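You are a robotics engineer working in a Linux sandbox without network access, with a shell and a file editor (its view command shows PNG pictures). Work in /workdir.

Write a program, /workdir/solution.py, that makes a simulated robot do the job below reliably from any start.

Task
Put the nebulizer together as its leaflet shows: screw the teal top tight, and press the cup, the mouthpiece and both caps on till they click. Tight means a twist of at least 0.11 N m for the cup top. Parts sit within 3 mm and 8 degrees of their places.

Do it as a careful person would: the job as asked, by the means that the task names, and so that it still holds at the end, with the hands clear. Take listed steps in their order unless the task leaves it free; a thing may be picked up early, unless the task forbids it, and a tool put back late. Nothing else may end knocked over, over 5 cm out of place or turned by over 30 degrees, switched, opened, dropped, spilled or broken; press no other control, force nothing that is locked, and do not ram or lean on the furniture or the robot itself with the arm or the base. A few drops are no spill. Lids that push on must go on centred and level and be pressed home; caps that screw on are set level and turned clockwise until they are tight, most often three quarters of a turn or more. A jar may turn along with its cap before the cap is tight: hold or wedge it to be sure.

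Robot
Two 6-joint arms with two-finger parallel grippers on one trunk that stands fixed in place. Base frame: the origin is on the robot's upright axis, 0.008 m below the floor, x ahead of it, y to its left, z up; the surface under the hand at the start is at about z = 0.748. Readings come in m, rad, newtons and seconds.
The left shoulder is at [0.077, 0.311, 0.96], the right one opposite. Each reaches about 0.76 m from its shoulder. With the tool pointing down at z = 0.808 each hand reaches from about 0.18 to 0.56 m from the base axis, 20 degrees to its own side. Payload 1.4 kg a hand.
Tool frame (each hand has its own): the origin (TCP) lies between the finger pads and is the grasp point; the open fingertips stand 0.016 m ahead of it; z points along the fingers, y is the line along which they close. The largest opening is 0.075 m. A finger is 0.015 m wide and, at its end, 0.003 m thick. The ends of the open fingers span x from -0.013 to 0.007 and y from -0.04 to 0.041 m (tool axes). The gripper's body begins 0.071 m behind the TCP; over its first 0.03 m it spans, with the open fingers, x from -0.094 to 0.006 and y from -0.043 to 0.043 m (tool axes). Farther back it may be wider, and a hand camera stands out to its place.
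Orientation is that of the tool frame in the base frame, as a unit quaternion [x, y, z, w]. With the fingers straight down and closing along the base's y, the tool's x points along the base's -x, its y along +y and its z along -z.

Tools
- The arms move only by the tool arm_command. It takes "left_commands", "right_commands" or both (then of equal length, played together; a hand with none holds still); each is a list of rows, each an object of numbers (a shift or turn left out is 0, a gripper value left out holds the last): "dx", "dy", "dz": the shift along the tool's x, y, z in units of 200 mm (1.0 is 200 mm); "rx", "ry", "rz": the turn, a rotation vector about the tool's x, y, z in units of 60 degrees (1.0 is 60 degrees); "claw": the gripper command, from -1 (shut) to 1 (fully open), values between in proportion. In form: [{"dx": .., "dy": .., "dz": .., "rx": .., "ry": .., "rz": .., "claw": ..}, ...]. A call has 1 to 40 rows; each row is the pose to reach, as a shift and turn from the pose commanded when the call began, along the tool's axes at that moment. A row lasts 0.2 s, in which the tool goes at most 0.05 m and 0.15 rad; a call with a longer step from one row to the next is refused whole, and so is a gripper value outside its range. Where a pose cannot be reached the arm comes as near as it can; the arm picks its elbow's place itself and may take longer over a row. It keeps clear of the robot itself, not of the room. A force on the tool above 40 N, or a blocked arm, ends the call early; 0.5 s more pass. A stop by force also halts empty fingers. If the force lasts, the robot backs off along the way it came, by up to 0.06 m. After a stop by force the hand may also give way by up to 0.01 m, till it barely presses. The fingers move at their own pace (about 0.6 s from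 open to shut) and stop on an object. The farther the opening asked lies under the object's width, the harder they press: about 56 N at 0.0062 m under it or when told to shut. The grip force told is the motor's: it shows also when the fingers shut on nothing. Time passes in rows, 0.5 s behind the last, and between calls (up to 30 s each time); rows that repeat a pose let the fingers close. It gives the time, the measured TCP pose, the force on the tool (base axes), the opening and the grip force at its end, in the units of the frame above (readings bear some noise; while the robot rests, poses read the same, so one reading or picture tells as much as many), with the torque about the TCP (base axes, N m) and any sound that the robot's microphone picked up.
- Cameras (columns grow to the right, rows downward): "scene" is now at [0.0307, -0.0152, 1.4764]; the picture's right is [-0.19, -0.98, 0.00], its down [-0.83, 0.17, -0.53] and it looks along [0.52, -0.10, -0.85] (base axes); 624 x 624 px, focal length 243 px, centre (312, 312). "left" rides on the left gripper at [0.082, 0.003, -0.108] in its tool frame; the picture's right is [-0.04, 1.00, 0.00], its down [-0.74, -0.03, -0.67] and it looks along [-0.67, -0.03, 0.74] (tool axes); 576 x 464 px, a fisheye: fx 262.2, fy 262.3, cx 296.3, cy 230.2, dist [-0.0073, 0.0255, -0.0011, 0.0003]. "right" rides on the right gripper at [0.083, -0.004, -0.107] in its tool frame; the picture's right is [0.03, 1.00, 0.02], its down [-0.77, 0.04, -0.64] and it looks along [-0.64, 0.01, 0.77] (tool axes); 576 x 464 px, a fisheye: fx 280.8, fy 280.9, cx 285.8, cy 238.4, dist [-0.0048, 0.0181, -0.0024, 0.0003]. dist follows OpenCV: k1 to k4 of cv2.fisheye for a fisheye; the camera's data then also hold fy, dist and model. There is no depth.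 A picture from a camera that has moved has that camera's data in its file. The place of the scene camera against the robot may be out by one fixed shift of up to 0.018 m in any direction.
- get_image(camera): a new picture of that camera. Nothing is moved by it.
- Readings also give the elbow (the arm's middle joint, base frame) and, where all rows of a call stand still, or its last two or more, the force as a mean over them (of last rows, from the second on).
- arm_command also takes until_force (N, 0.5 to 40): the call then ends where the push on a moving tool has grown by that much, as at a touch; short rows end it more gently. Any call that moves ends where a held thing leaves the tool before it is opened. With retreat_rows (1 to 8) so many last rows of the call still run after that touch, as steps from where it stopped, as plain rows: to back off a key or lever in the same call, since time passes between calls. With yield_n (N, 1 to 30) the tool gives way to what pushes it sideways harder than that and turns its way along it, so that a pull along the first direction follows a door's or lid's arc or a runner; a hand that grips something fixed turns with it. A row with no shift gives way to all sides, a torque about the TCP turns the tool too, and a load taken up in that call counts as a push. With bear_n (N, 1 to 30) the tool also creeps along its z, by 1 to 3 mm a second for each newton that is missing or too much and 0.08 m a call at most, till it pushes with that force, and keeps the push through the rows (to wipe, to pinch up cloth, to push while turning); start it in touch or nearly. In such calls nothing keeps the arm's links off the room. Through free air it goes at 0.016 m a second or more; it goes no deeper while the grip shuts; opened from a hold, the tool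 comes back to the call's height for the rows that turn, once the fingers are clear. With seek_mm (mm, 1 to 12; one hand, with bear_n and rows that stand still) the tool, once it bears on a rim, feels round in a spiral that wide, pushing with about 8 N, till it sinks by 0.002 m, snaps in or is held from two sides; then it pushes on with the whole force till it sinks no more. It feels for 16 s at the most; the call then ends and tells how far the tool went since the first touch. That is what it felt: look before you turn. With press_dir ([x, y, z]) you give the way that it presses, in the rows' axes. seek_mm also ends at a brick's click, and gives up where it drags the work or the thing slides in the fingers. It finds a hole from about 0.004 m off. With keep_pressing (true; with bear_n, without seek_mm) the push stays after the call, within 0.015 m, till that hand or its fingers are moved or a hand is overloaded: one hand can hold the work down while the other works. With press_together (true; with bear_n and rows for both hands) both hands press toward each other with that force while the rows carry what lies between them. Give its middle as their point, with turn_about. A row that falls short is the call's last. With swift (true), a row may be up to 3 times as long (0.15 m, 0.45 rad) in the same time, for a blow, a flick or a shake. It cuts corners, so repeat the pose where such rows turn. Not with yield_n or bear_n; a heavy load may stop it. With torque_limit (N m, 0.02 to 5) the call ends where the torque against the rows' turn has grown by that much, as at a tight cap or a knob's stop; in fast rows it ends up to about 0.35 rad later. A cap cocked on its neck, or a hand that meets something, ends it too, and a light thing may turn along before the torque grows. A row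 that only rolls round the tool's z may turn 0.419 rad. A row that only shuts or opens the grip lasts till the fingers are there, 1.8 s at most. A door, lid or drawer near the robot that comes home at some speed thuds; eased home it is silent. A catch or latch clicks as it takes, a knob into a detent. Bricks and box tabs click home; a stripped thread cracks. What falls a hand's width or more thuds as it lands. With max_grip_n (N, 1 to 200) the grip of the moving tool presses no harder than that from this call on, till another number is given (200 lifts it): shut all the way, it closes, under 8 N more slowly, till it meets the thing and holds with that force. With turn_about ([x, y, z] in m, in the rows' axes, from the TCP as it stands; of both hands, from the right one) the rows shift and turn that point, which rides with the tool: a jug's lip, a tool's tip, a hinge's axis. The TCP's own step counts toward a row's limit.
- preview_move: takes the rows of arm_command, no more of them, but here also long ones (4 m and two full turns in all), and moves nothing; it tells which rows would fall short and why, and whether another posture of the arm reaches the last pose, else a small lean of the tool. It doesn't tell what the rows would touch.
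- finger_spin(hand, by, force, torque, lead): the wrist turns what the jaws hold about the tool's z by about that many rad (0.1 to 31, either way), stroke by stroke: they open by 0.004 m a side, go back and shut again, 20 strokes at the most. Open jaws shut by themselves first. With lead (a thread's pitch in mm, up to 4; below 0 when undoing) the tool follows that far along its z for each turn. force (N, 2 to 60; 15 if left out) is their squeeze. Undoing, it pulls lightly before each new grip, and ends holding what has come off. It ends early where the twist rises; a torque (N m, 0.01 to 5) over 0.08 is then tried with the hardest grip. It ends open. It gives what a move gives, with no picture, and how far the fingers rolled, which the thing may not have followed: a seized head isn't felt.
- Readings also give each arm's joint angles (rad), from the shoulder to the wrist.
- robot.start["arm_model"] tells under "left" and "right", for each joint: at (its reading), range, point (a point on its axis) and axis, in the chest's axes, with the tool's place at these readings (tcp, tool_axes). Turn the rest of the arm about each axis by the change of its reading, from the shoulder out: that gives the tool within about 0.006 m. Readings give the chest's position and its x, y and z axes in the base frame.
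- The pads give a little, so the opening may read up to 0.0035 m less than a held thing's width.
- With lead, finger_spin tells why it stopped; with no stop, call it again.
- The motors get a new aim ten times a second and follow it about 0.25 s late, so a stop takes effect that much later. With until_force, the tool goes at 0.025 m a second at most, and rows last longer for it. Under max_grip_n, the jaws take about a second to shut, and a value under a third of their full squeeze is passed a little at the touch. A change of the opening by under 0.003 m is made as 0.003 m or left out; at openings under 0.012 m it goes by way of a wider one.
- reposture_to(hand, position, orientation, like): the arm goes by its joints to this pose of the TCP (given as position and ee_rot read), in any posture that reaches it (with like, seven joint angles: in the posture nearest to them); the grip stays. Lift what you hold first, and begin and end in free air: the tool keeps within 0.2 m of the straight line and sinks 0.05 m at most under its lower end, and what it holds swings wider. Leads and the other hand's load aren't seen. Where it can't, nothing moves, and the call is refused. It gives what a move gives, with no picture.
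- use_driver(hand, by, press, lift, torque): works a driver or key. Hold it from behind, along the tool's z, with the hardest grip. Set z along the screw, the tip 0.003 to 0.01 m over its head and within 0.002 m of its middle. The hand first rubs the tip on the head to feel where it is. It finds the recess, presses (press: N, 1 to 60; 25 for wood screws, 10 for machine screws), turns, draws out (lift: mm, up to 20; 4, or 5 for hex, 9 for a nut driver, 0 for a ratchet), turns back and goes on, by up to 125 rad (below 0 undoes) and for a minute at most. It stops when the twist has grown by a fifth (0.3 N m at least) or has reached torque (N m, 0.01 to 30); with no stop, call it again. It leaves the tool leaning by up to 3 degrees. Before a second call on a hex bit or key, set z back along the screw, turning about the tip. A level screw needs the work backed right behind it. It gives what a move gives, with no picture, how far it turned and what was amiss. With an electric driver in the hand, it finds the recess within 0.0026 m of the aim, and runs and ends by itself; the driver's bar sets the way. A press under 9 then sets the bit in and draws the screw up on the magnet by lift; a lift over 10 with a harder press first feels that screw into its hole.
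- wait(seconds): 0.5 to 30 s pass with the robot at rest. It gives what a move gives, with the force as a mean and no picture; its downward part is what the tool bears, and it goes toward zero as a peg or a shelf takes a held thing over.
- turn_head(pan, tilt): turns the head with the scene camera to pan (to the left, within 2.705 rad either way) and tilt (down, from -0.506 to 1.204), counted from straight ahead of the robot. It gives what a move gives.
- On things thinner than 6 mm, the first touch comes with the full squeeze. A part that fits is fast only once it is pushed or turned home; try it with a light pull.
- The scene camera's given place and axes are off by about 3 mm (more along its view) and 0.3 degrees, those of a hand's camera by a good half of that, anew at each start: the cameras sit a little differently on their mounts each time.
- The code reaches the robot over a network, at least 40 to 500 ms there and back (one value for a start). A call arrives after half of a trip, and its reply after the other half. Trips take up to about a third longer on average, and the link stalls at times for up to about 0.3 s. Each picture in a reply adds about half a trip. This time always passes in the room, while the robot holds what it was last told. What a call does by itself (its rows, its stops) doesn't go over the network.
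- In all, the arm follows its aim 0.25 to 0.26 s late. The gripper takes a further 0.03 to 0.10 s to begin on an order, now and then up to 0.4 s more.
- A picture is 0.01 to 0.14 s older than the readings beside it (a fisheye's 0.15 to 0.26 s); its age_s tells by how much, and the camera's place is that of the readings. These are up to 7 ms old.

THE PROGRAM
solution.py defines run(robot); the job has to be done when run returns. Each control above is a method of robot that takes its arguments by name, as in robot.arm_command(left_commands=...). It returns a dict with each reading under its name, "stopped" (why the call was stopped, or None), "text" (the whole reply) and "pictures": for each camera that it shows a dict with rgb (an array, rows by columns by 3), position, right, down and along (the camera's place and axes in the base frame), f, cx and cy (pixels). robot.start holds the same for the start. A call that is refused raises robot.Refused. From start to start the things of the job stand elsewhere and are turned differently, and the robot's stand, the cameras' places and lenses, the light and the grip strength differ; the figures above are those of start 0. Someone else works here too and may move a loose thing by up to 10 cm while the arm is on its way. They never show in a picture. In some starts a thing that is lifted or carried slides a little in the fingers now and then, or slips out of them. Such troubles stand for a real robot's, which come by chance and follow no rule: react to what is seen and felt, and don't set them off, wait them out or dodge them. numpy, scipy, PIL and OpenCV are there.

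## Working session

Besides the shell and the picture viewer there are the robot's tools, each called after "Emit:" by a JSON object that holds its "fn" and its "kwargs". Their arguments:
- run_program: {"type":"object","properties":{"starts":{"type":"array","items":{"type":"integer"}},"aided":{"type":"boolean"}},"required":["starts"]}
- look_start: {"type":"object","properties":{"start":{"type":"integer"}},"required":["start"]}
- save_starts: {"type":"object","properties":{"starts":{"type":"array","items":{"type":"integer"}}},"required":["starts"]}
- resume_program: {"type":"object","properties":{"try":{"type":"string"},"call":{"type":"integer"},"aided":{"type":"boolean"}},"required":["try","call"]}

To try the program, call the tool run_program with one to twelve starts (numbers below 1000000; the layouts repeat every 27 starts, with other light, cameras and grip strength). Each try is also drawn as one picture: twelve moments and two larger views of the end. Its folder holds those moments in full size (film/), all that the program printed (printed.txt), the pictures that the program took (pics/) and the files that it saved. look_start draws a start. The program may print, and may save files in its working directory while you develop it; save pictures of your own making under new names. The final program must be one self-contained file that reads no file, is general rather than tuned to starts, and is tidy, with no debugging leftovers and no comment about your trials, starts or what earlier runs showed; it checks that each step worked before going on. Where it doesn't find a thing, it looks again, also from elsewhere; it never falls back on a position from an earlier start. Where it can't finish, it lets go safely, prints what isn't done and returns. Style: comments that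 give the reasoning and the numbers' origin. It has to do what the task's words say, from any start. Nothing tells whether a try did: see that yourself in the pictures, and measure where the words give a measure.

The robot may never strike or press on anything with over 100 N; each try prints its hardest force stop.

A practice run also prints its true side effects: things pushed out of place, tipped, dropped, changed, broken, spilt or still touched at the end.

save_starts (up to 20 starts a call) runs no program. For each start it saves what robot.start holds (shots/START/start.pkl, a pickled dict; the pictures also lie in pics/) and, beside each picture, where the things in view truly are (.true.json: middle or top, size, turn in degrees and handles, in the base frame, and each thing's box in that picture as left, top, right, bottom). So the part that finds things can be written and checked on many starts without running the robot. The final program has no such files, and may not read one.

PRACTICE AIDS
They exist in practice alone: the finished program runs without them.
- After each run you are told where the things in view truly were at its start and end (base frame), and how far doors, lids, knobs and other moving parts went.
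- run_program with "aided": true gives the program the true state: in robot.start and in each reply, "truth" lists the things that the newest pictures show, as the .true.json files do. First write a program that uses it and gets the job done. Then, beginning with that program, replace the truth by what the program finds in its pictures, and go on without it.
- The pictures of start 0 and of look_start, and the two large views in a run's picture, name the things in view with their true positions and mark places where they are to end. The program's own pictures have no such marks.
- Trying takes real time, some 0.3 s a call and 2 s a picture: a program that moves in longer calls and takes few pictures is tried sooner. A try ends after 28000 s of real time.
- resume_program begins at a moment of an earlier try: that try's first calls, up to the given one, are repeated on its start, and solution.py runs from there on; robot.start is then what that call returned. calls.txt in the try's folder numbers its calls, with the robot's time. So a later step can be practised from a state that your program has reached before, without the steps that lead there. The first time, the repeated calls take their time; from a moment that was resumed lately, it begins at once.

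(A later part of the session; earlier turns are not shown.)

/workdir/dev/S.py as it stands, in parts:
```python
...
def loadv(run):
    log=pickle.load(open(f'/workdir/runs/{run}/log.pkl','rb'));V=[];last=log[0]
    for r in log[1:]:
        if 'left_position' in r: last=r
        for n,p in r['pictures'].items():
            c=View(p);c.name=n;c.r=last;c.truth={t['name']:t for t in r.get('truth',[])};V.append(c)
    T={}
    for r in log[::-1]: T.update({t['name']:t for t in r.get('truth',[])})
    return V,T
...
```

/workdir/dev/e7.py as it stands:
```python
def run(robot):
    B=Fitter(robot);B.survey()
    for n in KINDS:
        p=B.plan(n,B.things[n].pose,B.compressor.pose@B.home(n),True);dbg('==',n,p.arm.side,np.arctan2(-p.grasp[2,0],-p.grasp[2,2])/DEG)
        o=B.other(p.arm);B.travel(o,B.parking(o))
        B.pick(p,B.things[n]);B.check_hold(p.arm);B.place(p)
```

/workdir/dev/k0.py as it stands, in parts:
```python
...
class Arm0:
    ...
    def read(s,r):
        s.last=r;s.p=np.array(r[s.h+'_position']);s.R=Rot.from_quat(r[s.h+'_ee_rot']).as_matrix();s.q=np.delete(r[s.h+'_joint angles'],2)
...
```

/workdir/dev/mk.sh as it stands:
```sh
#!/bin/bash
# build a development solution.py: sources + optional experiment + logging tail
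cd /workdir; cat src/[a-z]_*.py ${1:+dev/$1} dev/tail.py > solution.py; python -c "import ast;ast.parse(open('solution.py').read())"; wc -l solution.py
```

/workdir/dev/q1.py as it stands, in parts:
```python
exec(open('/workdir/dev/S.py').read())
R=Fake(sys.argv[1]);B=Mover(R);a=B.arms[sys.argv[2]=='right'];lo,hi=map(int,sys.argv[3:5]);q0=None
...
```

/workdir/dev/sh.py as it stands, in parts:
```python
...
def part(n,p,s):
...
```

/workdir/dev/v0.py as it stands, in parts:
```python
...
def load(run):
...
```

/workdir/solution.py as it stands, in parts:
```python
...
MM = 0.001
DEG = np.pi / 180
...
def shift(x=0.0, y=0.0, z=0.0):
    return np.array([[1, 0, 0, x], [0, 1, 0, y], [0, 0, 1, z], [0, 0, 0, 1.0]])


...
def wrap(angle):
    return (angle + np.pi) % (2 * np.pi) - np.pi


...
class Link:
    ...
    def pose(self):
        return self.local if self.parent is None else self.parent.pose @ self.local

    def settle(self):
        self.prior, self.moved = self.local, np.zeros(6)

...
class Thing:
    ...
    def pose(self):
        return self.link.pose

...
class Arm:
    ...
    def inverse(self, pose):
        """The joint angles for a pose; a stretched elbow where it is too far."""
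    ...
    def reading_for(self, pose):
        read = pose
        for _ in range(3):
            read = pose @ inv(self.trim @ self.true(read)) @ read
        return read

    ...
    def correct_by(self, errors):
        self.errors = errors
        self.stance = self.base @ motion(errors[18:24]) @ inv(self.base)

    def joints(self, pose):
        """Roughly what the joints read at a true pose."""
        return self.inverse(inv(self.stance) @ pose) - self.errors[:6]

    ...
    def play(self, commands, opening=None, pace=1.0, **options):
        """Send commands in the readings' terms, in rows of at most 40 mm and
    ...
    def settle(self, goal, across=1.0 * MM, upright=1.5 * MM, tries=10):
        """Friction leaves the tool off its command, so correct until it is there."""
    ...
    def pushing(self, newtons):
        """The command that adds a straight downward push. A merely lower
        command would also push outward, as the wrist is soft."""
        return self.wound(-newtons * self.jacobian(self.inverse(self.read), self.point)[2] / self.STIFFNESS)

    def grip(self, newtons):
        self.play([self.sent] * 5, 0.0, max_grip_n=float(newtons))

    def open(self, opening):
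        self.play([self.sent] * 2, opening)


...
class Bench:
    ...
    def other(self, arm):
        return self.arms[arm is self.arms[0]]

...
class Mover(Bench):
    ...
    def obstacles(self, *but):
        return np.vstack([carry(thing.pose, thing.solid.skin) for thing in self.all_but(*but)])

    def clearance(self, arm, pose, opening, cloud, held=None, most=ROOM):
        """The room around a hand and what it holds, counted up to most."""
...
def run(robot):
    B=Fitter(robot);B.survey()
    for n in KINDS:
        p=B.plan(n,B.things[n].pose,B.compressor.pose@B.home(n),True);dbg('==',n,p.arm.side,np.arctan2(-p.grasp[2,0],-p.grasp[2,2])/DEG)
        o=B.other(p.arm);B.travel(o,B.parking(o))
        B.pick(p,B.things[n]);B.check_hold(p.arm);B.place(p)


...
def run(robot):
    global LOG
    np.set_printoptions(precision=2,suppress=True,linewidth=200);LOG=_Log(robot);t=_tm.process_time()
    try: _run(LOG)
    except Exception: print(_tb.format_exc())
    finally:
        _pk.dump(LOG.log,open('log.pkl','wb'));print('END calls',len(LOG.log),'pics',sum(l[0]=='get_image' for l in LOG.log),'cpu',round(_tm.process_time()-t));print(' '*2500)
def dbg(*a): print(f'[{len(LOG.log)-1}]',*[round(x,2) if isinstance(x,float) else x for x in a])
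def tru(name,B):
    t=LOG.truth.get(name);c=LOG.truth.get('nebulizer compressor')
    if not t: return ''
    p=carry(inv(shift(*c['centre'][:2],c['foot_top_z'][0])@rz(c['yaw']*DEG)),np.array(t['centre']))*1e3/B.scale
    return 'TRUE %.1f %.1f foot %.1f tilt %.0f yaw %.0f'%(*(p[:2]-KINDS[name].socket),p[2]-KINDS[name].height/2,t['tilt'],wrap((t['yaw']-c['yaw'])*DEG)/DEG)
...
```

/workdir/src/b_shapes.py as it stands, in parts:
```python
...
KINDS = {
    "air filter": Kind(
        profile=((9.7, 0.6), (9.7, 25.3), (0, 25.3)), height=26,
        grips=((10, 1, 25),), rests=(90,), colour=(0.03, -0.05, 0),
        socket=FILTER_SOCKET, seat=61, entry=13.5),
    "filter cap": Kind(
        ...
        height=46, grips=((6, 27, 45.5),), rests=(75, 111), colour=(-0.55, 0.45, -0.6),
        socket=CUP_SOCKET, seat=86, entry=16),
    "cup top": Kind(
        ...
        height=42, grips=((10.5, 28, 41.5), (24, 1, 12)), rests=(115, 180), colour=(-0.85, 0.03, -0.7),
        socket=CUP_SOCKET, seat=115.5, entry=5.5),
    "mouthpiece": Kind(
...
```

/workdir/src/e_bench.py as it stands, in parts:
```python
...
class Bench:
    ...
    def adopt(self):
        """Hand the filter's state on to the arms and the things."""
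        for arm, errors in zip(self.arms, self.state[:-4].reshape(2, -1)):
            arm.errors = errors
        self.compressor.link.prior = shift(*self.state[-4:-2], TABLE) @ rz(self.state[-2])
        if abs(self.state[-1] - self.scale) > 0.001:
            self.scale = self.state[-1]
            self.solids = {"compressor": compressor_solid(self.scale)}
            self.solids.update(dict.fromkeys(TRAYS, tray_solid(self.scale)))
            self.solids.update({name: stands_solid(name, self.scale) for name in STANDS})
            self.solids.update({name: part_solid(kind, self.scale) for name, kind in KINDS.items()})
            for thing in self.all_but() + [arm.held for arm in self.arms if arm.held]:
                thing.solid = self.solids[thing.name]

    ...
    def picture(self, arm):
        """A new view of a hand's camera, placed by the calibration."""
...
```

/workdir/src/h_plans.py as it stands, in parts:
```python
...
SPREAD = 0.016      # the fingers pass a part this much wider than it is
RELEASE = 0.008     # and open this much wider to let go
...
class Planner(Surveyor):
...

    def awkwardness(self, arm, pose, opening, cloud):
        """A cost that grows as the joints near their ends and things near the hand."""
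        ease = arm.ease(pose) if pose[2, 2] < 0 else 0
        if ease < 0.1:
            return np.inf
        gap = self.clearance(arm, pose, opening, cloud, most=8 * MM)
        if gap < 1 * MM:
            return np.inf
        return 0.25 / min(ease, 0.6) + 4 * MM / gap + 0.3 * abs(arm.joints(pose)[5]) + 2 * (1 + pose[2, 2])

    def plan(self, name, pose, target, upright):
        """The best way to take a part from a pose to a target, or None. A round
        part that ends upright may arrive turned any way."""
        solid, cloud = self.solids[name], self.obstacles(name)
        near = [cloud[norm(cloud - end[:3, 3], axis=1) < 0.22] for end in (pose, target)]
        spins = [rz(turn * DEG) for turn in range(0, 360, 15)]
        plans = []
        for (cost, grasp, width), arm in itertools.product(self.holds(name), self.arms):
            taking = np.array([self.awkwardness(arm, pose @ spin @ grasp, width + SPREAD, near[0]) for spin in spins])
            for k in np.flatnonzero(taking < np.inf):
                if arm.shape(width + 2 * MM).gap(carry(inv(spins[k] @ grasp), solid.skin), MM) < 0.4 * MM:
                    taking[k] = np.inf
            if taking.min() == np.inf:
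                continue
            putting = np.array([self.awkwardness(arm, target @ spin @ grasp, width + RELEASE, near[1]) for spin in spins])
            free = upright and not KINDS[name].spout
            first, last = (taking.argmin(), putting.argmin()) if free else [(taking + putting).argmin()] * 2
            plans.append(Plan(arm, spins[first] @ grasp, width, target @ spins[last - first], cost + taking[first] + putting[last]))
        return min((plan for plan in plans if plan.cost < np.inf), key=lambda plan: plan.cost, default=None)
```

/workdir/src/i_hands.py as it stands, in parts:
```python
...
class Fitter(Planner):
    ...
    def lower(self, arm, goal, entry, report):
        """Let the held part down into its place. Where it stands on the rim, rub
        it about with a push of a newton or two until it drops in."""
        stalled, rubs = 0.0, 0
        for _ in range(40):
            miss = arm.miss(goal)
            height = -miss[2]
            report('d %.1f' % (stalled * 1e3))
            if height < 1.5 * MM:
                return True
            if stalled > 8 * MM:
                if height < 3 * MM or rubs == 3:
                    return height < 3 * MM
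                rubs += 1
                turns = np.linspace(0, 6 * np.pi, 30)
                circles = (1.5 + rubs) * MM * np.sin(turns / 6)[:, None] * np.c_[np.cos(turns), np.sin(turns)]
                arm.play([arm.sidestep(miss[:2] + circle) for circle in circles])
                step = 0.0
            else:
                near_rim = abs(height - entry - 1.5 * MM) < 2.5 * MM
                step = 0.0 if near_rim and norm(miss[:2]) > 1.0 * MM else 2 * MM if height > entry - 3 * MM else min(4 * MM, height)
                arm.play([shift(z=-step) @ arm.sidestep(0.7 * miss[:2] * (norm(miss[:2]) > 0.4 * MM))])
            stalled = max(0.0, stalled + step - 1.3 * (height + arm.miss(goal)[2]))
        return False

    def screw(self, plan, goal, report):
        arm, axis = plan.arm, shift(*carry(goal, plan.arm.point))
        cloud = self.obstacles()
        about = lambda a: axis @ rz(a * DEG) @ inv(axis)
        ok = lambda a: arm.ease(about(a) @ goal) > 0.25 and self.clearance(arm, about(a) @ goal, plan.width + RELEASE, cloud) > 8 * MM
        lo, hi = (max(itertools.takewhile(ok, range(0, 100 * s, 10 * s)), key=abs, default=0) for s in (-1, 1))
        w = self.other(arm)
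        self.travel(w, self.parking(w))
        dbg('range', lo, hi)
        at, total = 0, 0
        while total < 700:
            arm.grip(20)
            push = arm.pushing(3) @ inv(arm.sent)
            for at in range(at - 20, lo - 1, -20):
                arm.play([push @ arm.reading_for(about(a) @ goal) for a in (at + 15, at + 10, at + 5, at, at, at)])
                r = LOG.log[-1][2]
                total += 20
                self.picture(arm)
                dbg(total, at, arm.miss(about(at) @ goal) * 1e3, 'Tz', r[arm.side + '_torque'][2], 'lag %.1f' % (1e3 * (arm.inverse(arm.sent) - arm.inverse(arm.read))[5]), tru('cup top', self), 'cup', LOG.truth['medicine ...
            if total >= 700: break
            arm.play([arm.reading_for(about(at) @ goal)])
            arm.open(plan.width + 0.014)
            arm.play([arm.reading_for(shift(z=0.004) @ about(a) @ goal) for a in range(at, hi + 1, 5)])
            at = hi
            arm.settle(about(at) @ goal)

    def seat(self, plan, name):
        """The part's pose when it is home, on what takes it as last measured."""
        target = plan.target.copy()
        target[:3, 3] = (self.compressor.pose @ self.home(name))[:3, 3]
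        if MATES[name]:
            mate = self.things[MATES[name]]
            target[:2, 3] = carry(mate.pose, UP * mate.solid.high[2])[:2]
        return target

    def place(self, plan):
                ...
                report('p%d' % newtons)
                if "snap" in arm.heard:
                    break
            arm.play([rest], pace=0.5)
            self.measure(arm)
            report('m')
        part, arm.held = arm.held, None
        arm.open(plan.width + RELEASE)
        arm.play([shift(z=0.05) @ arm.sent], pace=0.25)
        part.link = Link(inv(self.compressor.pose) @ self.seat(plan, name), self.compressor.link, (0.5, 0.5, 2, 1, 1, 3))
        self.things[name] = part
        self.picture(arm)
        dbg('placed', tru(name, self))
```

```bash
cd /workdir; grep -v '^ *$' runs/015_start44/printed.txt | sed 's/  */ /g' | cut -c1-150 | awk '/== mist baffle/,0' | head -120
```

```text
[250] == mist baffle left 35.0
[253] sight 0.46 tool [ 0.93 -2.01 -0.74 0.06 -0.06 -0.05] part [-0.42 0.13 0.53 0.16 -0.55 0.02]
[259] sight 0.31 tool [-0.62 0.74 1.1 0.23 -0.03 0.09] part [-0.87 0.14 0.49 -0.31 -0.9 -0.12]
[265] grip 12.0 12.87 21.4
[267] hold 0.38 [ 0.4 -0.1 -1.29 0.24 -0.63 -0.12]
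[272] measure [0.3, 0.16, 0.59, 0.68] [0.77 1.46 2.58] [ 0.31 -0.56 -0.3 ] [-0.42 -0.09 1.39 -0.17 -1.49 0.16]
[275] measure [0.34, 0.22, 0.58, 0.68] [-0.55 -0.32 0.82] [-0.15 -0.03 -0.12] [-0.21 -0.08 -0.01 -0.09 0.73 0.11]
[281] measure [0.3, 0.16, 0.59, 0.68] [ 0.66 -1.18 -1.48] [-0.07 -0.1 -0.01] [ 0.21 0.01 -0. -0.04 -0.45 0.03]
[281] d 0.0 [-1.56 -0.51 21.44] tilt 0.98 lag [ 0.74 -1.22 11.8 ] F [ 5.6 -5.8 1.6] TRUE -1.0 -1.8 foot 105.7 tilt 4 yaw -149
[282] d 0.0 [-1.59 -1.25 19.31] tilt 1.1 lag [ 2.04 -0.96 11.92] F [-0.9 1.5 -0.3] TRUE -1.0 -1.8 foot 104.7 tilt 4 yaw -149
[283] d 5.0 [ 1.8 -0.75 23.13] tilt 0.21 lag [0.82 0.33 8.34] F [ 6.9 -4. 1.4] TRUE 0.4 1.3 foot 107.5 tilt 3 yaw -149
[284] d 0.0 [-0.17 -0.8 17.15] tilt 0.59 lag [ 1.56 0.33 12.24] F [ 7. -6.5 0.5] TRUE -0.2 -0.7 foot 101.0 tilt 3 yaw -149
[285] d 0.2 [-0.07 -0.44 15.75] tilt 0.59 lag [ 1.63 0.43 11.64] F [ 3.9 -2.6 0.9] TRUE -0.2 -0.7 foot 101.0 tilt 3 yaw -149
[286] d 0.1 [ 0.78 0.11 14.19] tilt 0.39 lag [ 1.12 0.81 11.24] F [ 4.9 -5. 0.9] TRUE -0.4 0.2 foot 99.1 tilt 3 yaw -148
[287] d 0.0 [ 0.64 0.31 11.96] tilt 0.47 lag [ 0.62 0.84 11.44] F [-2.8 2.5 -1.4] TRUE -0.4 0.2 foot 97.3 tilt 3 yaw -148
[288] d 0.4 [ 0.72 -0.29 9.2 ] tilt 0.37 lag [ 0.61 1.44 10.23] F [ 4. -2.7 0.4] TRUE -0.4 0.2 foot 94.5 tilt 3 yaw -149
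[289] d 0.4 [ 0.59 -0.02 6.13] tilt 0.32 lag [0.39 1.53 9.33] F [ 3.9 -2. 0.5] TRUE -0.4 0.2 foot 91.7 tilt 3 yaw -149
[290] d 0.0 [ 0.58 -0.22 1.15] tilt 0.22 lag [ 0.22 1.86 10.33] F [ 4.1 -2.9 1.1] TRUE -0.4 0.2 foot 87.0 tilt 3 yaw -149
[293] placed TRUE -1.1 -0.9 foot 87.0 tilt 0 yaw -149
[293] == cup top right 21.0
[296] sight 0.5 tool [-1.03 2.4 0.85 -0.18 -0.36 -0.08] part [ 0.13 0.03 -0.04 -0.16 -0.12 0.24]
[303] sight 0.44 tool [-0.1 -0.38 -0.55 0.15 -0.05 0.11] part [ 0.24 0.01 -0.13 -0.28 -0.15 -0.71]
[308] grip 21.0 22.52 53.1
[310] hold 0.46 [-2.64 0.31 -0.22 -0.21 -1.39 0.06]
[315] measure [0.47, 0.51, 0.66, 0.64] [ 0.32 0.24 -0.05] [-0.34 1.21 -0.3 ] [-0.53 -0.07 0.45 0.06 0.51 -0.01]
[318] measure [0.48, 0.5, 0.65, 0.64] [-0.04 0.28 0.16] [-0.34 0.22 -0.14] [-0.4 0.06 0.3 -0.03 0.85 0.05]
[321] measure [0.48, 0.5, 0.66, 0.64] [0.13 0.36 0.06] [-0.12 0.06 0.1 ] [-0.1 0.02 0.06 0.06 0. 0.04]
[321] d 0.0 [ 0.15 0.04 12.5 ] tilt 1.14 lag [ 0.45 1.26 -0.33] F [5.1 3.3 0.7] TRUE -0.4 0.2 foot 126.3 tilt 0 yaw 109
[322] d 0.0 [0.42 0.55 9.79] tilt 1.25 lag [0.45 0.66 0.37] F [4.4 1.6 1.9] TRUE -1.3 0.1 foot 124.4 tilt 0 yaw 109
[323] d 0.0 [-0.48 0.78 3.28] tilt 1.62 lag [1.04 0.46 4.87] F [ 1.9 0.4 -0.5] TRUE -0.4 0.2 foot 117.9 tilt 0 yaw 109
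[324] d 1.7 [-0.41 0.36 3.08] tilt 1.62 lag [1.24 0.58 3.07] F [1.2 1.1 0.6] TRUE -0.2 -0.7 foot 117.9 tilt 0 yaw 109
[325] d 3.6 [-0.31 0.66 2.98] tilt 1.62 lag [1.66 0.25 1.16] F [2.3 0.9 2.9] TRUE -0.2 -0.7 foot 117.9 tilt 0 yaw 109
[326] d 5.6 [-0.21 0.53 3.01] tilt 1.16 lag [ 2.24 0.16 -0.84] F [4.4 2.8 4. ] TRUE -0.2 -0.7 foot 117.9 tilt 0 yaw 109
[327] d 7.5 [-0.21 0.53 2.91] tilt 1.16 lag [ 2.52 -0.01 -2.74] F [3.8 2.1 3.6] TRUE -0.2 -0.7 foot 117.9 tilt 0 yaw 108
[328] d 9.8 [-0.22 0.18 3.11] tilt 1.16 lag [ 2.6 0.12 -4.95] F [4. 1.4 4.5] TRUE -0.2 -0.7 foot 117.9 tilt 0 yaw 108
[329] d 9.8 [ 0.13 -0.51 3.12] tilt 0.85 lag [ 2.44 0.42 -4.95] F [-0.5 0.7 2.1] TRUE -0.2 -0.7 foot 117.9 tilt 0 yaw 108
[330] d 9.7 [ 0.03 -0.66 3.02] tilt 0.81 lag [ 2.2 0.79 -4.85] F [-2.7 -0.2 0.8] TRUE -0.2 -0.7 foot 117.9 tilt 0 yaw 108
[331] d 9.5 [ 0.2 -0.3 2.92] tilt 0.89 lag [ 1.95 0.71 -4.74] F [-4.8 -1.9 -0.7] TRUE -0.2 -0.7 foot 117.9 tilt 0 yaw 108
[332] range -40 60
[335] 20 -20 [-0.16 -0.89 -1.89] Tz 0.11 lag 4.7 TRUE -0.4 0.2 foot 117.9 tilt 0 yaw 88 cup -62.0 -99.0
[337] 40 -40 [-0.15 -0.23 -1.95] Tz 0.04 lag 12.3 TRUE -0.2 -0.7 foot 117.9 tilt 0 yaw 68 cup -62.0 -99.0
[352] 60 40 [ 1.85 0.82 -0.95] Tz 0.06 lag 10.8 TRUE -0.2 -0.7 foot 117.9 tilt 0 yaw 41 cup -62.0 -99.0
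[354] 80 20 [ 2.83 0.17 -0.39] Tz 0.04 lag 10.4 TRUE -0.4 0.2 foot 117.0 tilt 0 yaw 22 cup -62.0 -99.0
[356] 100 0 [ 2.93 -0. -0.28] Tz 0.05 lag 8.9 TRUE -0.4 0.2 foot 117.0 tilt 0 yaw 2 cup -62.0 -99.0
[358] 120 -20 [ 3.11 -0.47 -0.29] Tz 0.08 lag 7.8 TRUE -0.2 -0.7 foot 117.0 tilt 0 yaw -18 cup -62.0 -99.0
[360] 140 -40 [ 2.75 -1.38 -0.32] Tz 0.05 lag 6.6 TRUE -0.2 -0.7 foot 117.0 tilt 0 yaw -38 cup -62.0 -99.0
[368] 160 40 [ 0.97 0.36 -0.15] Tz 0.03 lag 8.1 TRUE -0.4 0.2 foot 117.0 tilt 0 yaw -55 cup -62.0 -99.0
[370] 180 20 [ 1.65 -0.57 -0.2 ] Tz 0.04 lag 3.8 TRUE -0.2 -0.7 foot 117.0 tilt 0 yaw -76 cup -62.0 -99.0
[372] 200 0 [ 2.01 -0.73 -0.27] Tz 0.07 lag 7.4 TRUE -0.2 -0.7 foot 116.1 tilt 0 yaw -95 cup -62.0 -99.0
[374] 220 -20 [ 1.89 -0.59 0.15] Tz 0.08 lag 9.9 TRUE -0.4 0.2 foot 116.1 tilt 0 yaw -115 cup -62.0 -99.0
[376] 240 -40 [ 1.8 -1.49 0.18] Tz 0.05 lag 3.4 TRUE -0.2 -0.7 foot 116.1 tilt 0 yaw -136 cup -62.0 -99.0
[386] 260 40 [ 0.44 -1.12 0.42] Tz 0.08 lag 10.2 TRUE -0.4 0.2 foot 116.1 tilt 0 yaw -155 cup -62.0 -99.0
[388] 280 20 [ 0.68 -1.39 0.31] Tz 0.04 lag 8.8 TRUE -0.4 0.2 foot 116.1 tilt 0 yaw -175 cup -62.0 -99.0
[390] 300 0 [ 0.52 -1.04 0.73] Tz 0.04 lag 10.9 TRUE -0.4 0.2 foot 115.1 tilt 0 yaw 166 cup -62.0 -99.0
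[392] 320 -20 [ 0.51 -0.89 1.04] Tz 0.02 lag 9.7 TRUE -0.2 -0.7 foot 115.1 tilt 0 yaw 145 cup -62.0 -99.0
[394] 340 -40 [ 0.6 -0.76 1.07] Tz 0.08 lag 8.8 TRUE -0.2 -0.7 foot 115.1 tilt 0 yaw 125 cup -62.0 -99.0
[402] 360 40 [ 0.42 -1.96 0.83] Tz 0.02 lag 10.5 TRUE -0.4 0.2 foot 115.1 tilt 0 yaw 107 cup -62.0 -99.0
[404] 380 20 [ 0.38 -1.85 0.61] Tz 0.11 lag 7.5 TRUE -0.2 -0.7 foot 115.1 tilt 0 yaw 87 cup -62.0 -99.0
[406] 400 0 [ 0.16 -1.54 1.33] Tz 0.06 lag 6.6 TRUE -0.2 -0.7 foot 115.1 tilt 0 yaw 67 cup -62.0 -99.0
[408] 420 -20 [-0.19 -1.2 1.05] Tz 0.07 lag 3.5 TRUE -0.2 -0.7 foot 114.2 tilt 0 yaw 47 cup -62.0 -99.0
[410] 440 -40 [-0.08 -0.68 1.17] Tz 0.11 lag 0.2 TRUE -0.2 -0.7 foot 114.2 tilt 0 yaw 27 cup -62.0 -99.0
[420] 460 40 [ 0.52 -1.1 2.15] Tz 0.06 lag 11.8 TRUE -0.4 0.2 foot 114.2 tilt 0 yaw 7 cup -62.0 -99.0
[422] 480 20 [ 0.76 -1.29 2.02] Tz 0.08 lag 7.7 TRUE -0.2 -0.7 foot 114.2 tilt 0 yaw -13 cup -62.0 -99.0
[424] 500 0 [ 0.39 -1.03 2.25] Tz 0.05 lag 2.8 TRUE -0.2 -0.7 foot 114.2 tilt 0 yaw -33 cup -62.0 -99.0
[426] 520 -20 [ 0.51 -0.8 2.55] Tz 0.09 lag 8.1 TRUE -0.4 0.2 foot 114.2 tilt 0 yaw -53 cup -62.0 -99.0
[428] 540 -40 [0.23 0.04 2.98] Tz 0.08 lag 0.1 TRUE -0.4 0.2 foot 113.3 tilt 0 yaw -74 cup -62.0 -99.0
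[435] 560 40 [ 0.84 -1.74 0.74] Tz 0.07 lag 7.5 TRUE -0.4 0.2 foot 113.3 tilt 0 yaw -93 cup -62.0 -99.0
[437] 580 20 [ 0.37 -1.72 0.82] Tz 0.04 lag 7.8 TRUE -0.2 -0.7 foot 113.3 tilt 0 yaw -113 cup -62.0 -99.0
[439] 600 0 [ 0.45 -1.53 1.23] Tz 0.07 lag 6.4 TRUE -0.4 0.2 foot 113.3 tilt 0 yaw -133 cup -62.0 -99.0
[441] 620 -20 [ 0.21 -0.99 1.24] Tz 0.05 lag 13.6 TRUE -0.2 -0.7 foot 113.3 tilt 0 yaw -153 cup -62.0 -99.0
[443] 640 -40 [-0.01 -1.1 1.5 ] Tz 0.05 lag 6.5 TRUE -0.4 0.2 foot 112.3 tilt 0 yaw -173 cup -62.0 -99.0
[451] 660 40 [ 0.64 -1.78 0.49] Tz 0.04 lag 2.9 TRUE -0.2 -0.7 foot 112.3 tilt 0 yaw 168 cup -62.0 -99.0
[453] 680 20 [ 0.05 -1.35 0.59] Tz -0.05 lag 1.7 TRUE -0.2 -0.7 foot 112.3 tilt 0 yaw 148 cup -62.0 -99.0
[455] 700 0 [ 0.67 -1.55 1.12] Tz 0.06 lag 4.1 TRUE -0.2 -0.7 foot 112.3 tilt 0 yaw 129 cup -62.0 -99.0
[457] 720 -20 [ 0.33 -1.28 0.83] Tz 0.09 lag 3.1 TRUE -0.2 -0.7 foot 112.3 tilt 0 yaw 109 cup -62.0 -99.0
[459] 740 -40 [ 0.39 -1.1 0.89] Tz 0.01 lag 4.2 TRUE -0.2 -0.7 foot 112.3 tilt 0 yaw 89 cup -62.0 -99.0
[462] placed TRUE -0.2 -0.7 foot 112.3 tilt 0 yaw 89
[462] == mouthpiece right 21.0
Traceback (most recent call last):
 File "solution.py", line 1569, in run
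 try: _run(LOG)
 ~~~~^^^^^
 File "solution.py", line 1549, in run
 B.pick(p,B.things[n]);B.check_hold(p.arm);B.place(p)
 ~~~~~~^^^^^^^^^^^^^^^
 File "solution.py", line 1392, in pick
 self.travel(arm, above @ part.pose @ plan.grasp, opening)
 ~~~~~~~~~~~^^^^^^^^^^^^^^^^^^^^^^^^^^^^^^^^^^^^^^^^^^^^^^
 File "solution.py", line 1157, in travel
 way = self.route(arm, goal, arm.opening if opening is None else opening)
 File "solution.py", line 1151, in route
 raise Trouble(f"the {arm.side} hand has no free way")
<run_path>.Trouble: the right hand has no free way
END calls 464 pics 133 cpu 54
```

View /workdir/runs/015_start44/film.png

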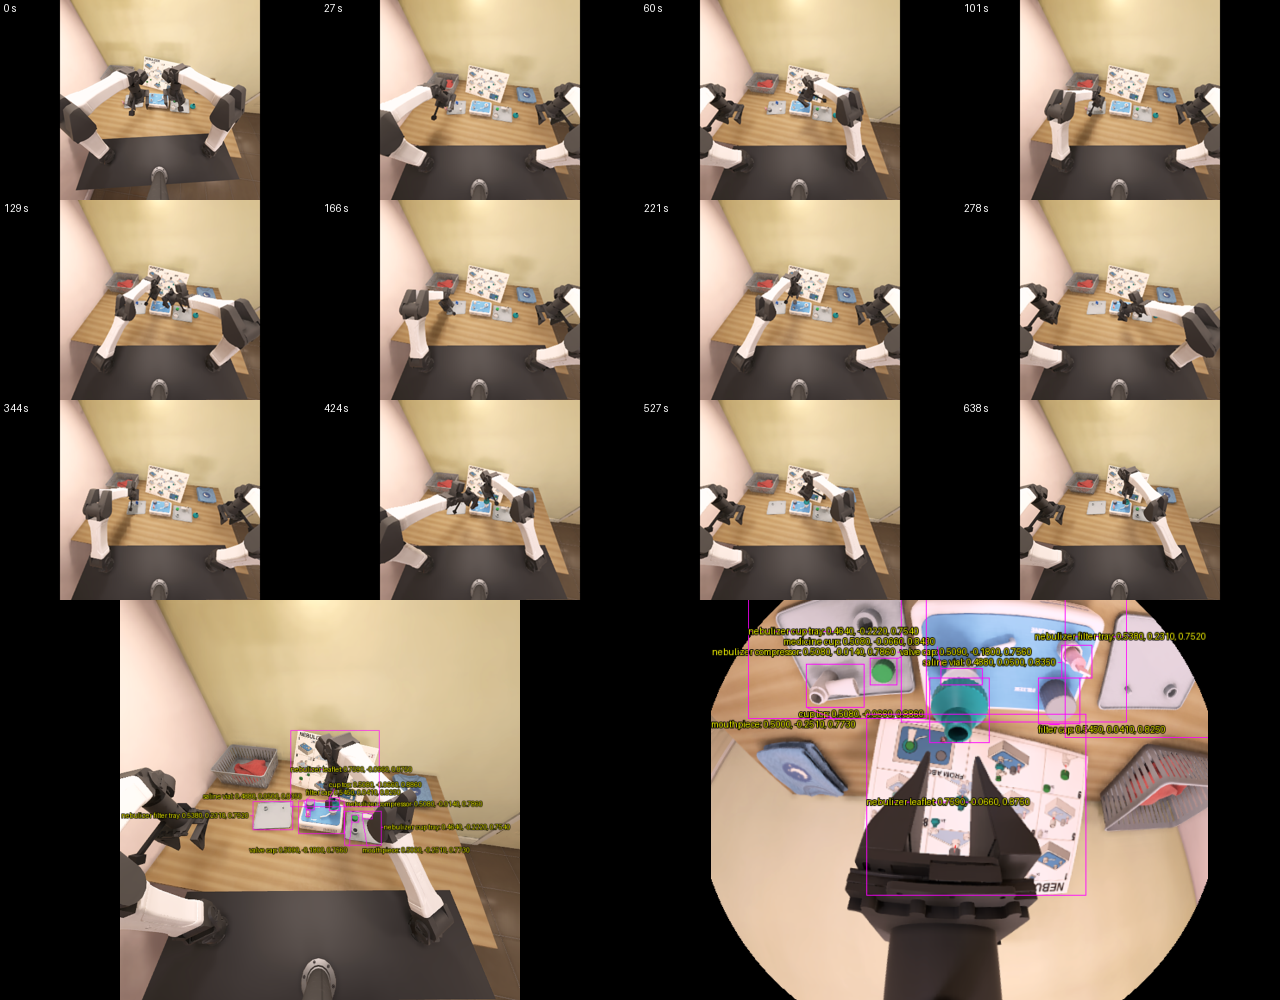

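```bash
cd /workdir; ls runs/015_start44 | grep -v jpg; cp solution.py /tmp/sol015.py
cat > dev/rp.py <<'E'
# offline replay of a run with its own source: rp.py RUN [source]; leaves the frames of the last exception in FR
import sys,pickle,traceback,os,io,contextlib
class End(BaseException): pass
class Replay:
    class Refused(Exception): pass
    def __init__(s,run,upto=None): s.log=pickle.load(open(f'/workdir/runs/{run}/log.pkl','rb'));s.start=s.log[0][2];s.i=0;s.upto=upto or len(s.log)-1
    def __getattr__(s,n):
        def f(**k):
            s.i+=1
            if s.i>s.upto: raise End()
            m,kk,r=s.log[s.i]
            if m!=n: print('DIVERGED',s.i,m,n,file=sys.stderr);raise End()
            if 'refused' in r: raise s.Refused(r['refused'])
            return r
        return f
def replay(run,src=None,upto=None):
    import types
    M=types.ModuleType('sol');sys.modules['sol']=M;G=M.__dict__
    src=src or f'/workdir/dev/sols/{run[:3]}.py'
    exec(compile(open(src).read(),src,'exec'),G)
    G['np'].set_printoptions(precision=2,suppress=True,linewidth=200)
    G['LOG']=G['_Log'](Replay(run,upto));G['_draw']=G['draw'];G['draw']=lambda *a,**k:None;FR={}
    try:
        with contextlib.redirect_stdout(io.StringIO()): G['_run'](G['LOG'])
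    except BaseException as e:
        print('ended at',G['LOG'].r.i,repr(e));tb=e.__traceback__
        while tb: FR[tb.tb_frame.f_code.co_name]=dict(tb.tb_frame.f_locals);tb=tb.tb_next
    return G,FR
E
mkdir -p dev/sols; cp solution.py dev/sols/015.py
cat > /tmp/r1.py <<'E'
import sys;sys.path.insert(0,'/workdir/dev');from rp import *
G,FR=replay(sys.argv[1]);globals().update({k:v for k,v in G.items() if k[0]!='_'});L=FR['route'];B=L['self'];arm=L['arm']
print('start',L['start'][:3,3]*1e3,arm.joints(L['start']),'goal',L['goal'][:3,3]*1e3,arm.joints(L['goal']),L['ends'],L['best'][0])
o=B.other(arm);print('other',o.pose[:3,3], 'errors',arm.errors.reshape(5,6)*100)
for p in L['best'][1][::2]: print(p[:3,3]*1e3,round(L['room'](p)*1e3,1),round(B.clearance(arm,p,arm.opening,B.obstacles(),arm.held)*1e3,1))
E
(python /tmp/r1.py 015_start44 > /tmp/o1 2>&1 &  python /tmp/r1.py 015_start34 > /tmp/o2 2>&1; wait); head -30 /tmp/o1; head -40 /tmp/o2
```

```text
calls.txt
film
film.png
log.pkl
pics
printed.txt
solution.py
ended at 463 Trouble('the right hand has no free way')
start [492.01 -59.54 961.38] [0.55 1.08 0.24 1.6  1.83 0.82] goal [ 490.63 -260.82  836.74] [0.17 0.69 1.46 0.91 1.98 1.36] [(array([ 0.49, -0.06,  0.96]), 0.018), (array([ 0.49, -0.26,  0.84]), 0.011122092604637146)] 0.019102229580283164
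other [0.26 0.42 0.98] errors [[-1.91 -0.11  0.01  2.02 -1.27 -0.79]
 [ 0.   -1.39 -0.55 -5.29 -1.03 -0.  ]
 [-0.21  0.18 -0.08 -0.19 -0.22  0.15]
 [ 0.06  0.27  0.41 -0.01 -0.49  2.15]
 [-0.03  0.   -0.16 -0.13 -0.07 -0.01]]
[484.79 -63.74 930.36] -1.1 -1.1
[485.57 -63.29 953.3 ] 18.0 18.0
[485.36 -63.41 976.26] 18.0 18.0
[484.18 -64.1  999.17] 18.0 18.0
[ 482.04  -65.35 1022.  ] 18.0 18.0
[ 494.83  -85.95 1025.73] 18.0 18.0
[ 506.77 -107.35 1029.56] 18.0 18.0
[ 517.77 -129.54 1033.5 ] 18.0 18.0
[ 527.78 -152.48 1037.56] 18.0 18.0
[ 536.72 -176.15 1041.75] 18.0 18.0
[ 544.51 -200.51 1046.06] 18.0 18.0
[ 551.1  -225.52 1050.52] 18.0 18.0
[ 556.4  -251.1  1055.13] 18.0 18.0
[ 558.61 -250.77 1041.68] 18.0 18.0
[ 559.94 -250.58 1027.83] 18.0 18.0
[ 560.38 -250.51 1013.62] 18.0 18.0
[ 559.9  -250.58  999.12] 18.0 18.0
[ 558.47 -250.79  984.37] 18.0 18.0
[ 556.09 -251.15  969.44] 18.0 18.0
[ 552.74 -251.64  954.39] 18.0 18.0
[ 548.4  -252.28  939.28] 18.0 18.0
[ 543.08 -253.07  924.16] 18.0 18.0
[ 536.78 -254.    909.09] 18.0 18.0
ended at 278 Trouble('the left hand has no free way')
start [471.36 209.59 827.25] [ 0.23  0.47  1.89  0.28  1.55 -0.04] goal [507.92 -43.94 915.95] [ 0.65  1.16  0.29  1.19  1.44 -0.24] [(array([0.47, 0.21, 0.83]), 0.018), (array([ 0.51, -0.04,  0.92]), 0.008954692631959915)] 0.01473604979167346
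other [ 0.38 -0.1   0.95] errors [[-1.62  0.54  0.06  4.78  1.04 -0.55]
 [ 0.   -1.3  -1.18 -8.21 -1.81  0.02]
 [-0.03 -0.    0.13 -0.2  -0.43  0.2 ]
 [ 0.38 -0.02 -0.07  0.33 -0.7  -0.83]
 [-0.06 -0.01 -0.03  0.06  0.19  0.01]]
[473.3  209.17 837.1 ] 18.0 18.0
[476.17 208.54 857.24] 18.0 18.0
[477.64 208.21 877.86] 18.0 18.0
[477.69 208.2  898.86] 18.0 18.0
[476.27 208.51 920.11] 18.0 18.0
[473.37 209.15 941.52] 18.0 18.0
[474.94 202.94 952.44] 18.0 18.0
[481.54 189.38 952.42] 18.0 18.0
[487.37 175.52 951.86] 18.0 18.0
[492.39 161.4  950.78] 18.0 18.0
[496.58 147.09 949.18] 18.0 18.0
[499.9  132.62 947.08] 18.0 18.0
[502.34 118.06 944.49] 18.0 18.0
[503.86 103.46 941.42] 18.0 18.0
[504.46  88.88 937.9 ] 18.0 18.0
[504.12  74.38 933.94] 18.0 18.0
[502.83  60.02 929.55] 18.0 18.0
[500.6   45.86 924.77] 18.0 18.0
[497.41  31.96 919.6 ] 18.0 18.0
[493.29  18.38 914.07] 18.0 18.0
[488.23   5.19 908.2 ] 13.6 13.6
[482.25  -7.56 902.01] 7.1 7.1
[475.36 -19.8  895.54] 2.5 2.5
[485.76 -27.51 884.36] -0.1 -0.1
```

```bash
cd /workdir; python - <<'E'
import sys;sys.path.insert(0,'dev');from ed import *
ed('/workdir/dev/rp.py',"f'/workdir/dev/sols/{run[:3]}.py'","f'/workdir/runs/{run}/solution.py'")
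ed('e_bench.py','arm.errors = errors','arm.correct_by(errors)')
ed('h_plans.py','''    def awkwardness(self, arm, pose, opening, cloud):
        """A cost that grows as the joints near their ends and things near the hand."""
        ease = arm.ease(pose) if pose[2, 2] < 0 else 0
''','''    def awkwardness(self, arm, pose, lift, opening, cloud):
        """A cost that grows as things near the hand, and as the joints near
        their ends at this pose or when lifted from it."""
        ease = min(arm.ease(pose), arm.ease(shift(z=lift) @ pose)) if pose[2, 2] < 0 else 0
''','pose @ spin @ grasp, width + SPREAD','pose @ spin @ grasp, 0.06, width + SPREAD','target @ spin @ grasp, width + RELEASE','target @ spin @ grasp, KINDS[name].entry * MM + 0.035, width + RELEASE')
cut('i_hands.py',"        at, total = 0, 0\n","    def seat(",'''        at, total, stuck = 0, 0, 0
        grips = [10, 14, 20, 30] + [54] * int(abs(LOG.start['right_position'][0]) * 1e4 % 2 > 0.5)
        yaw = lambda n='cup top': LOG.truth[n]['yaw']
        while total < 1800:
            arm.grip(grips[stuck])
            dbg('grip', grips[stuck], LOG.log[-1][2][arm.side + '_gripper_force'])
            push = arm.pushing(3) @ inv(arm.sent)
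            slips = 0
            while at > lo and slips < 3:
                to = lo if total < 650 else at - 10
                self.picture(arm); y0 = yaw()
                arm.play([push @ arm.reading_for(about(a) @ goal) for a in list(range(at - 5, to, -5)) + [to] * 3])
                r = LOG.log[-1][2]
                total += at - to
                self.picture(arm)
                slips += abs(wrap((y0 - yaw()) * DEG)) < 4 * DEG
                at = to
                dbg(total, at, 'Tz', r[arm.side + '_torque'][2], 'lag %.1f' % (1e3 * (arm.inverse(arm.sent) - arm.inverse(arm.read))[5]), tru('cup top', self), 'cup', yaw('medicine cup'), yaw('nebulizer compressor'))
            stuck += slips >= 3
            arm.play([arm.reading_for(about(at) @ goal)])
            if stuck == len(grips) or total >= 1800: break
            arm.open(plan.width + 0.014)
            arm.play([arm.reading_for(shift(z=0.002) @ about(a) @ goal) for a in range(at, hi + 1, 5)])
            goal = shift(z=-0.8 * MM * (total < 900)) @ goal
            at = hi
            arm.settle(about(at) @ goal, 1.5 * MM, 2 * MM)

''')
ed('i_hands.py',"arm.play([shift(z=0.05) @ arm.sent], pace=0.25)\n        part.link","arm.play([arm.sent @ shift(z=-0.05)], pace=0.25)\n        part.link","rubs == 3:","rubs == 1:")
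ed('b_shapes.py','seat=115.5, entry=5.5','seat=118, entry=3','seat=86, entry=16','seat=87, entry=16')
ed('/workdir/dev/e7.py','for n in KINDS:','for n in list(KINDS)[3:]:')
E
dev/mk.sh e7.py; python - <<'E'
import pickle
log=pickle.load(open('/workdir/runs/015_start44/log.pkl','rb'))
print([t for t in log[460][2]['truth'] if t['name']=='cup top'])
E
```

```text
1597 solution.py
[{'name': 'cup top', 'centre': [0.508, -0.066, 0.886], 'size': [0.052, 0.052, 0.045], 'yaw': -10.0, 'tilt': 0, 'foot_top_z': [0.863, 0.908]}]
```

Emit:
{"fn": "run_program", "kwargs": {"starts": [44,34,15], "aided": true}}

```text
start 44: the program ran to its end; ended at 605 s after 450 calls; force stops 0; side effects: none; picture: runs/016_start44/film.png
truly, at the start (base frame, m): nebulizer compressor middle [0.508, -0.014, 0.786], turned -99.0 degrees; air filter middle [0.501, 0.184, 0.761], turned -88.0 degrees; saline vial middle [0.509, 0.329, 0.77], turned 86.0 degrees; mist baffle middle [0.579, 0.231, 0.772], turned 150.0 degrees; filter cap middle [0.499, 0.291, 0.764], turned 65.0 degrees; medicine cup middle [0.422, -0.149, 0.777], turned -51.0 degrees; cup top middle [0.44, -0.345, 0.765], turned -24.0 degrees; mouthpiece middle [0.5, -0.25, 0.774], turned 169.0 degrees; valve cap middle [0.509, -0.179, 0.756], turned 155.0 degrees; nebulizer cup tray middle [0.464, -0.222, 0.754], turned -101.0 degrees; nebulizer filter tray middle [0.538, 0.231, 0.752], turned -88.0 degrees
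truly, at the end (base frame, m): nebulizer compressor middle [0.508, -0.014, 0.786], turned -99.0 degrees; air filter middle [0.501, 0.184, 0.761], turned -88.0 degrees; saline vial middle [0.509, 0.329, 0.77], turned 86.0 degrees; mist baffle middle [0.508, -0.065, 0.861], turned 113.0 degrees; filter cap middle [0.499, 0.291, 0.764], turned 65.0 degrees; medicine cup middle [0.508, -0.066, 0.843], turned -45.0 degrees; cup top middle [0.508, -0.066, 0.884], turned -150.0 degrees; mouthpiece middle [0.486, -0.067, 0.918], turned -87.0 degrees; valve cap middle [0.509, -0.066, 0.945], turned 160.0 degrees; nebulizer cup tray middle [0.463, -0.221, 0.754], turned -101.0 degrees; nebulizer leaflet middle [0.759, -0.066, 0.875], turned -113.0 degrees; nebulizer filter tray middle [0.538, 0.231, 0.752], turned -88.0 degrees

start 34: the program ran to its end; ended at 96 s after 40 calls; force stops 0; side effects: none; picture: runs/016_start34/film.png
truly, at the start (base frame, m): nebulizer compressor middle [0.503, -0.004, 0.789], turned -82.0 degrees; air filter middle [0.427, 0.236, 0.766], turned -142.0 degrees; saline vial middle [0.514, 0.27, 0.778], turned 85.0 degrees; mist baffle middle [0.491, 0.202, 0.776], turned -53.0 degrees; filter cap middle [0.477, 0.282, 0.769], turned 114.0 degrees; medicine cup middle [0.456, -0.196, 0.781], turned 88.0 degrees; cup top middle [0.48, -0.256, 0.774], turned 83.0 degrees; mouthpiece middle [0.55, -0.239, 0.767], turned -92.0 degrees; valve cap middle [0.563, -0.157, 0.761], turned 131.0 degrees; nebulizer filter tray middle [0.473, 0.234, 0.759], turned -97.0 degrees; nebulizer cup tray middle [0.517, -0.228, 0.76], turned -84.0 degrees
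truly, at the end (base frame, m): nebulizer compressor middle [0.503, -0.004, 0.789], turned -82.0 degrees; air filter middle [0.427, 0.236, 0.766], turned -142.0 degrees; saline vial middle [0.514, 0.27, 0.778], turned 85.0 degrees; mist baffle middle [0.491, 0.202, 0.776], turned -53.0 degrees; filter cap middle [0.477, 0.282, 0.769], turned 114.0 degrees; medicine cup middle [0.456, -0.196, 0.781], turned 88.0 degrees; cup top middle [0.48, -0.256, 0.774], turned 83.0 degrees; mouthpiece middle [0.55, -0.239, 0.767], turned -92.0 degrees; valve cap middle [0.563, -0.157, 0.761], turned 131.0 degrees; nebulizer filter tray middle [0.473, 0.234, 0.759], turned -97.0 degrees; nebulizer cup tray middle [0.517, -0.228, 0.76], turned -84.0 degrees

start 15: the program ran to its end; ended at 688 s after 496 calls; force stops 0; side effects: none; picture: runs/016_start15/film.png
truly, at the start (base frame, m): nebulizer compressor middle [0.548, 0.054, 0.785], turned -68.0 degrees; air filter middle [0.451, 0.233, 0.761], turned 168.0 degrees; saline vial middle [0.508, 0.346, 0.774], turned -2.0 degrees; mist baffle middle [0.499, 0.25, 0.772], turned -55.0 degrees; filter cap middle [0.534, 0.286, 0.764], turned 103.0 degrees; medicine cup middle [0.503, -0.143, 0.778], turned -139.0 degrees; cup top middle [0.531, -0.331, 0.765], turned -40.0 degrees; mouthpiece middle [0.581, -0.201, 0.773], turned -176.0 degrees; valve cap middle [0.558, -0.138, 0.756], turned 130.0 degrees; nebulizer filter tray middle [0.478, 0.289, 0.753], turned -100.0 degrees; nebulizer cup tray middle [0.541, -0.184, 0.755], turned -86.0 degrees
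truly, at the end (base frame, m): nebulizer compressor middle [0.548, 0.053, 0.785], turned -68.0 degrees; air filter middle [0.451, 0.233, 0.761], turned 168.0 degrees; saline vial middle [0.508, 0.346, 0.774], turned -2.0 degrees; mist baffle middle [0.573, 0.01, 0.857], turned -78.0 degrees; filter cap middle [0.535, 0.286, 0.764], turned 103.0 degrees; medicine cup middle [0.574, 0.011, 0.839], turned -135.0 degrees; cup top middle [0.574, 0.011, 0.88], turned 106.0 degrees; mouthpiece middle [0.554, 0.002, 0.912], turned -65.0 degrees; valve cap middle [0.574, 0.011, 0.937], turned 137.0 degrees; nebulizer cup tray middle [0.532, -0.184, 0.755], turned -86.0 degrees; nebulizer leaflet middle [0.804, 0.056, 0.877], turned -90.0 degrees; nebulizer filter tray middle [0.478, 0.289, 0.753], turned -100.0 degrees
```

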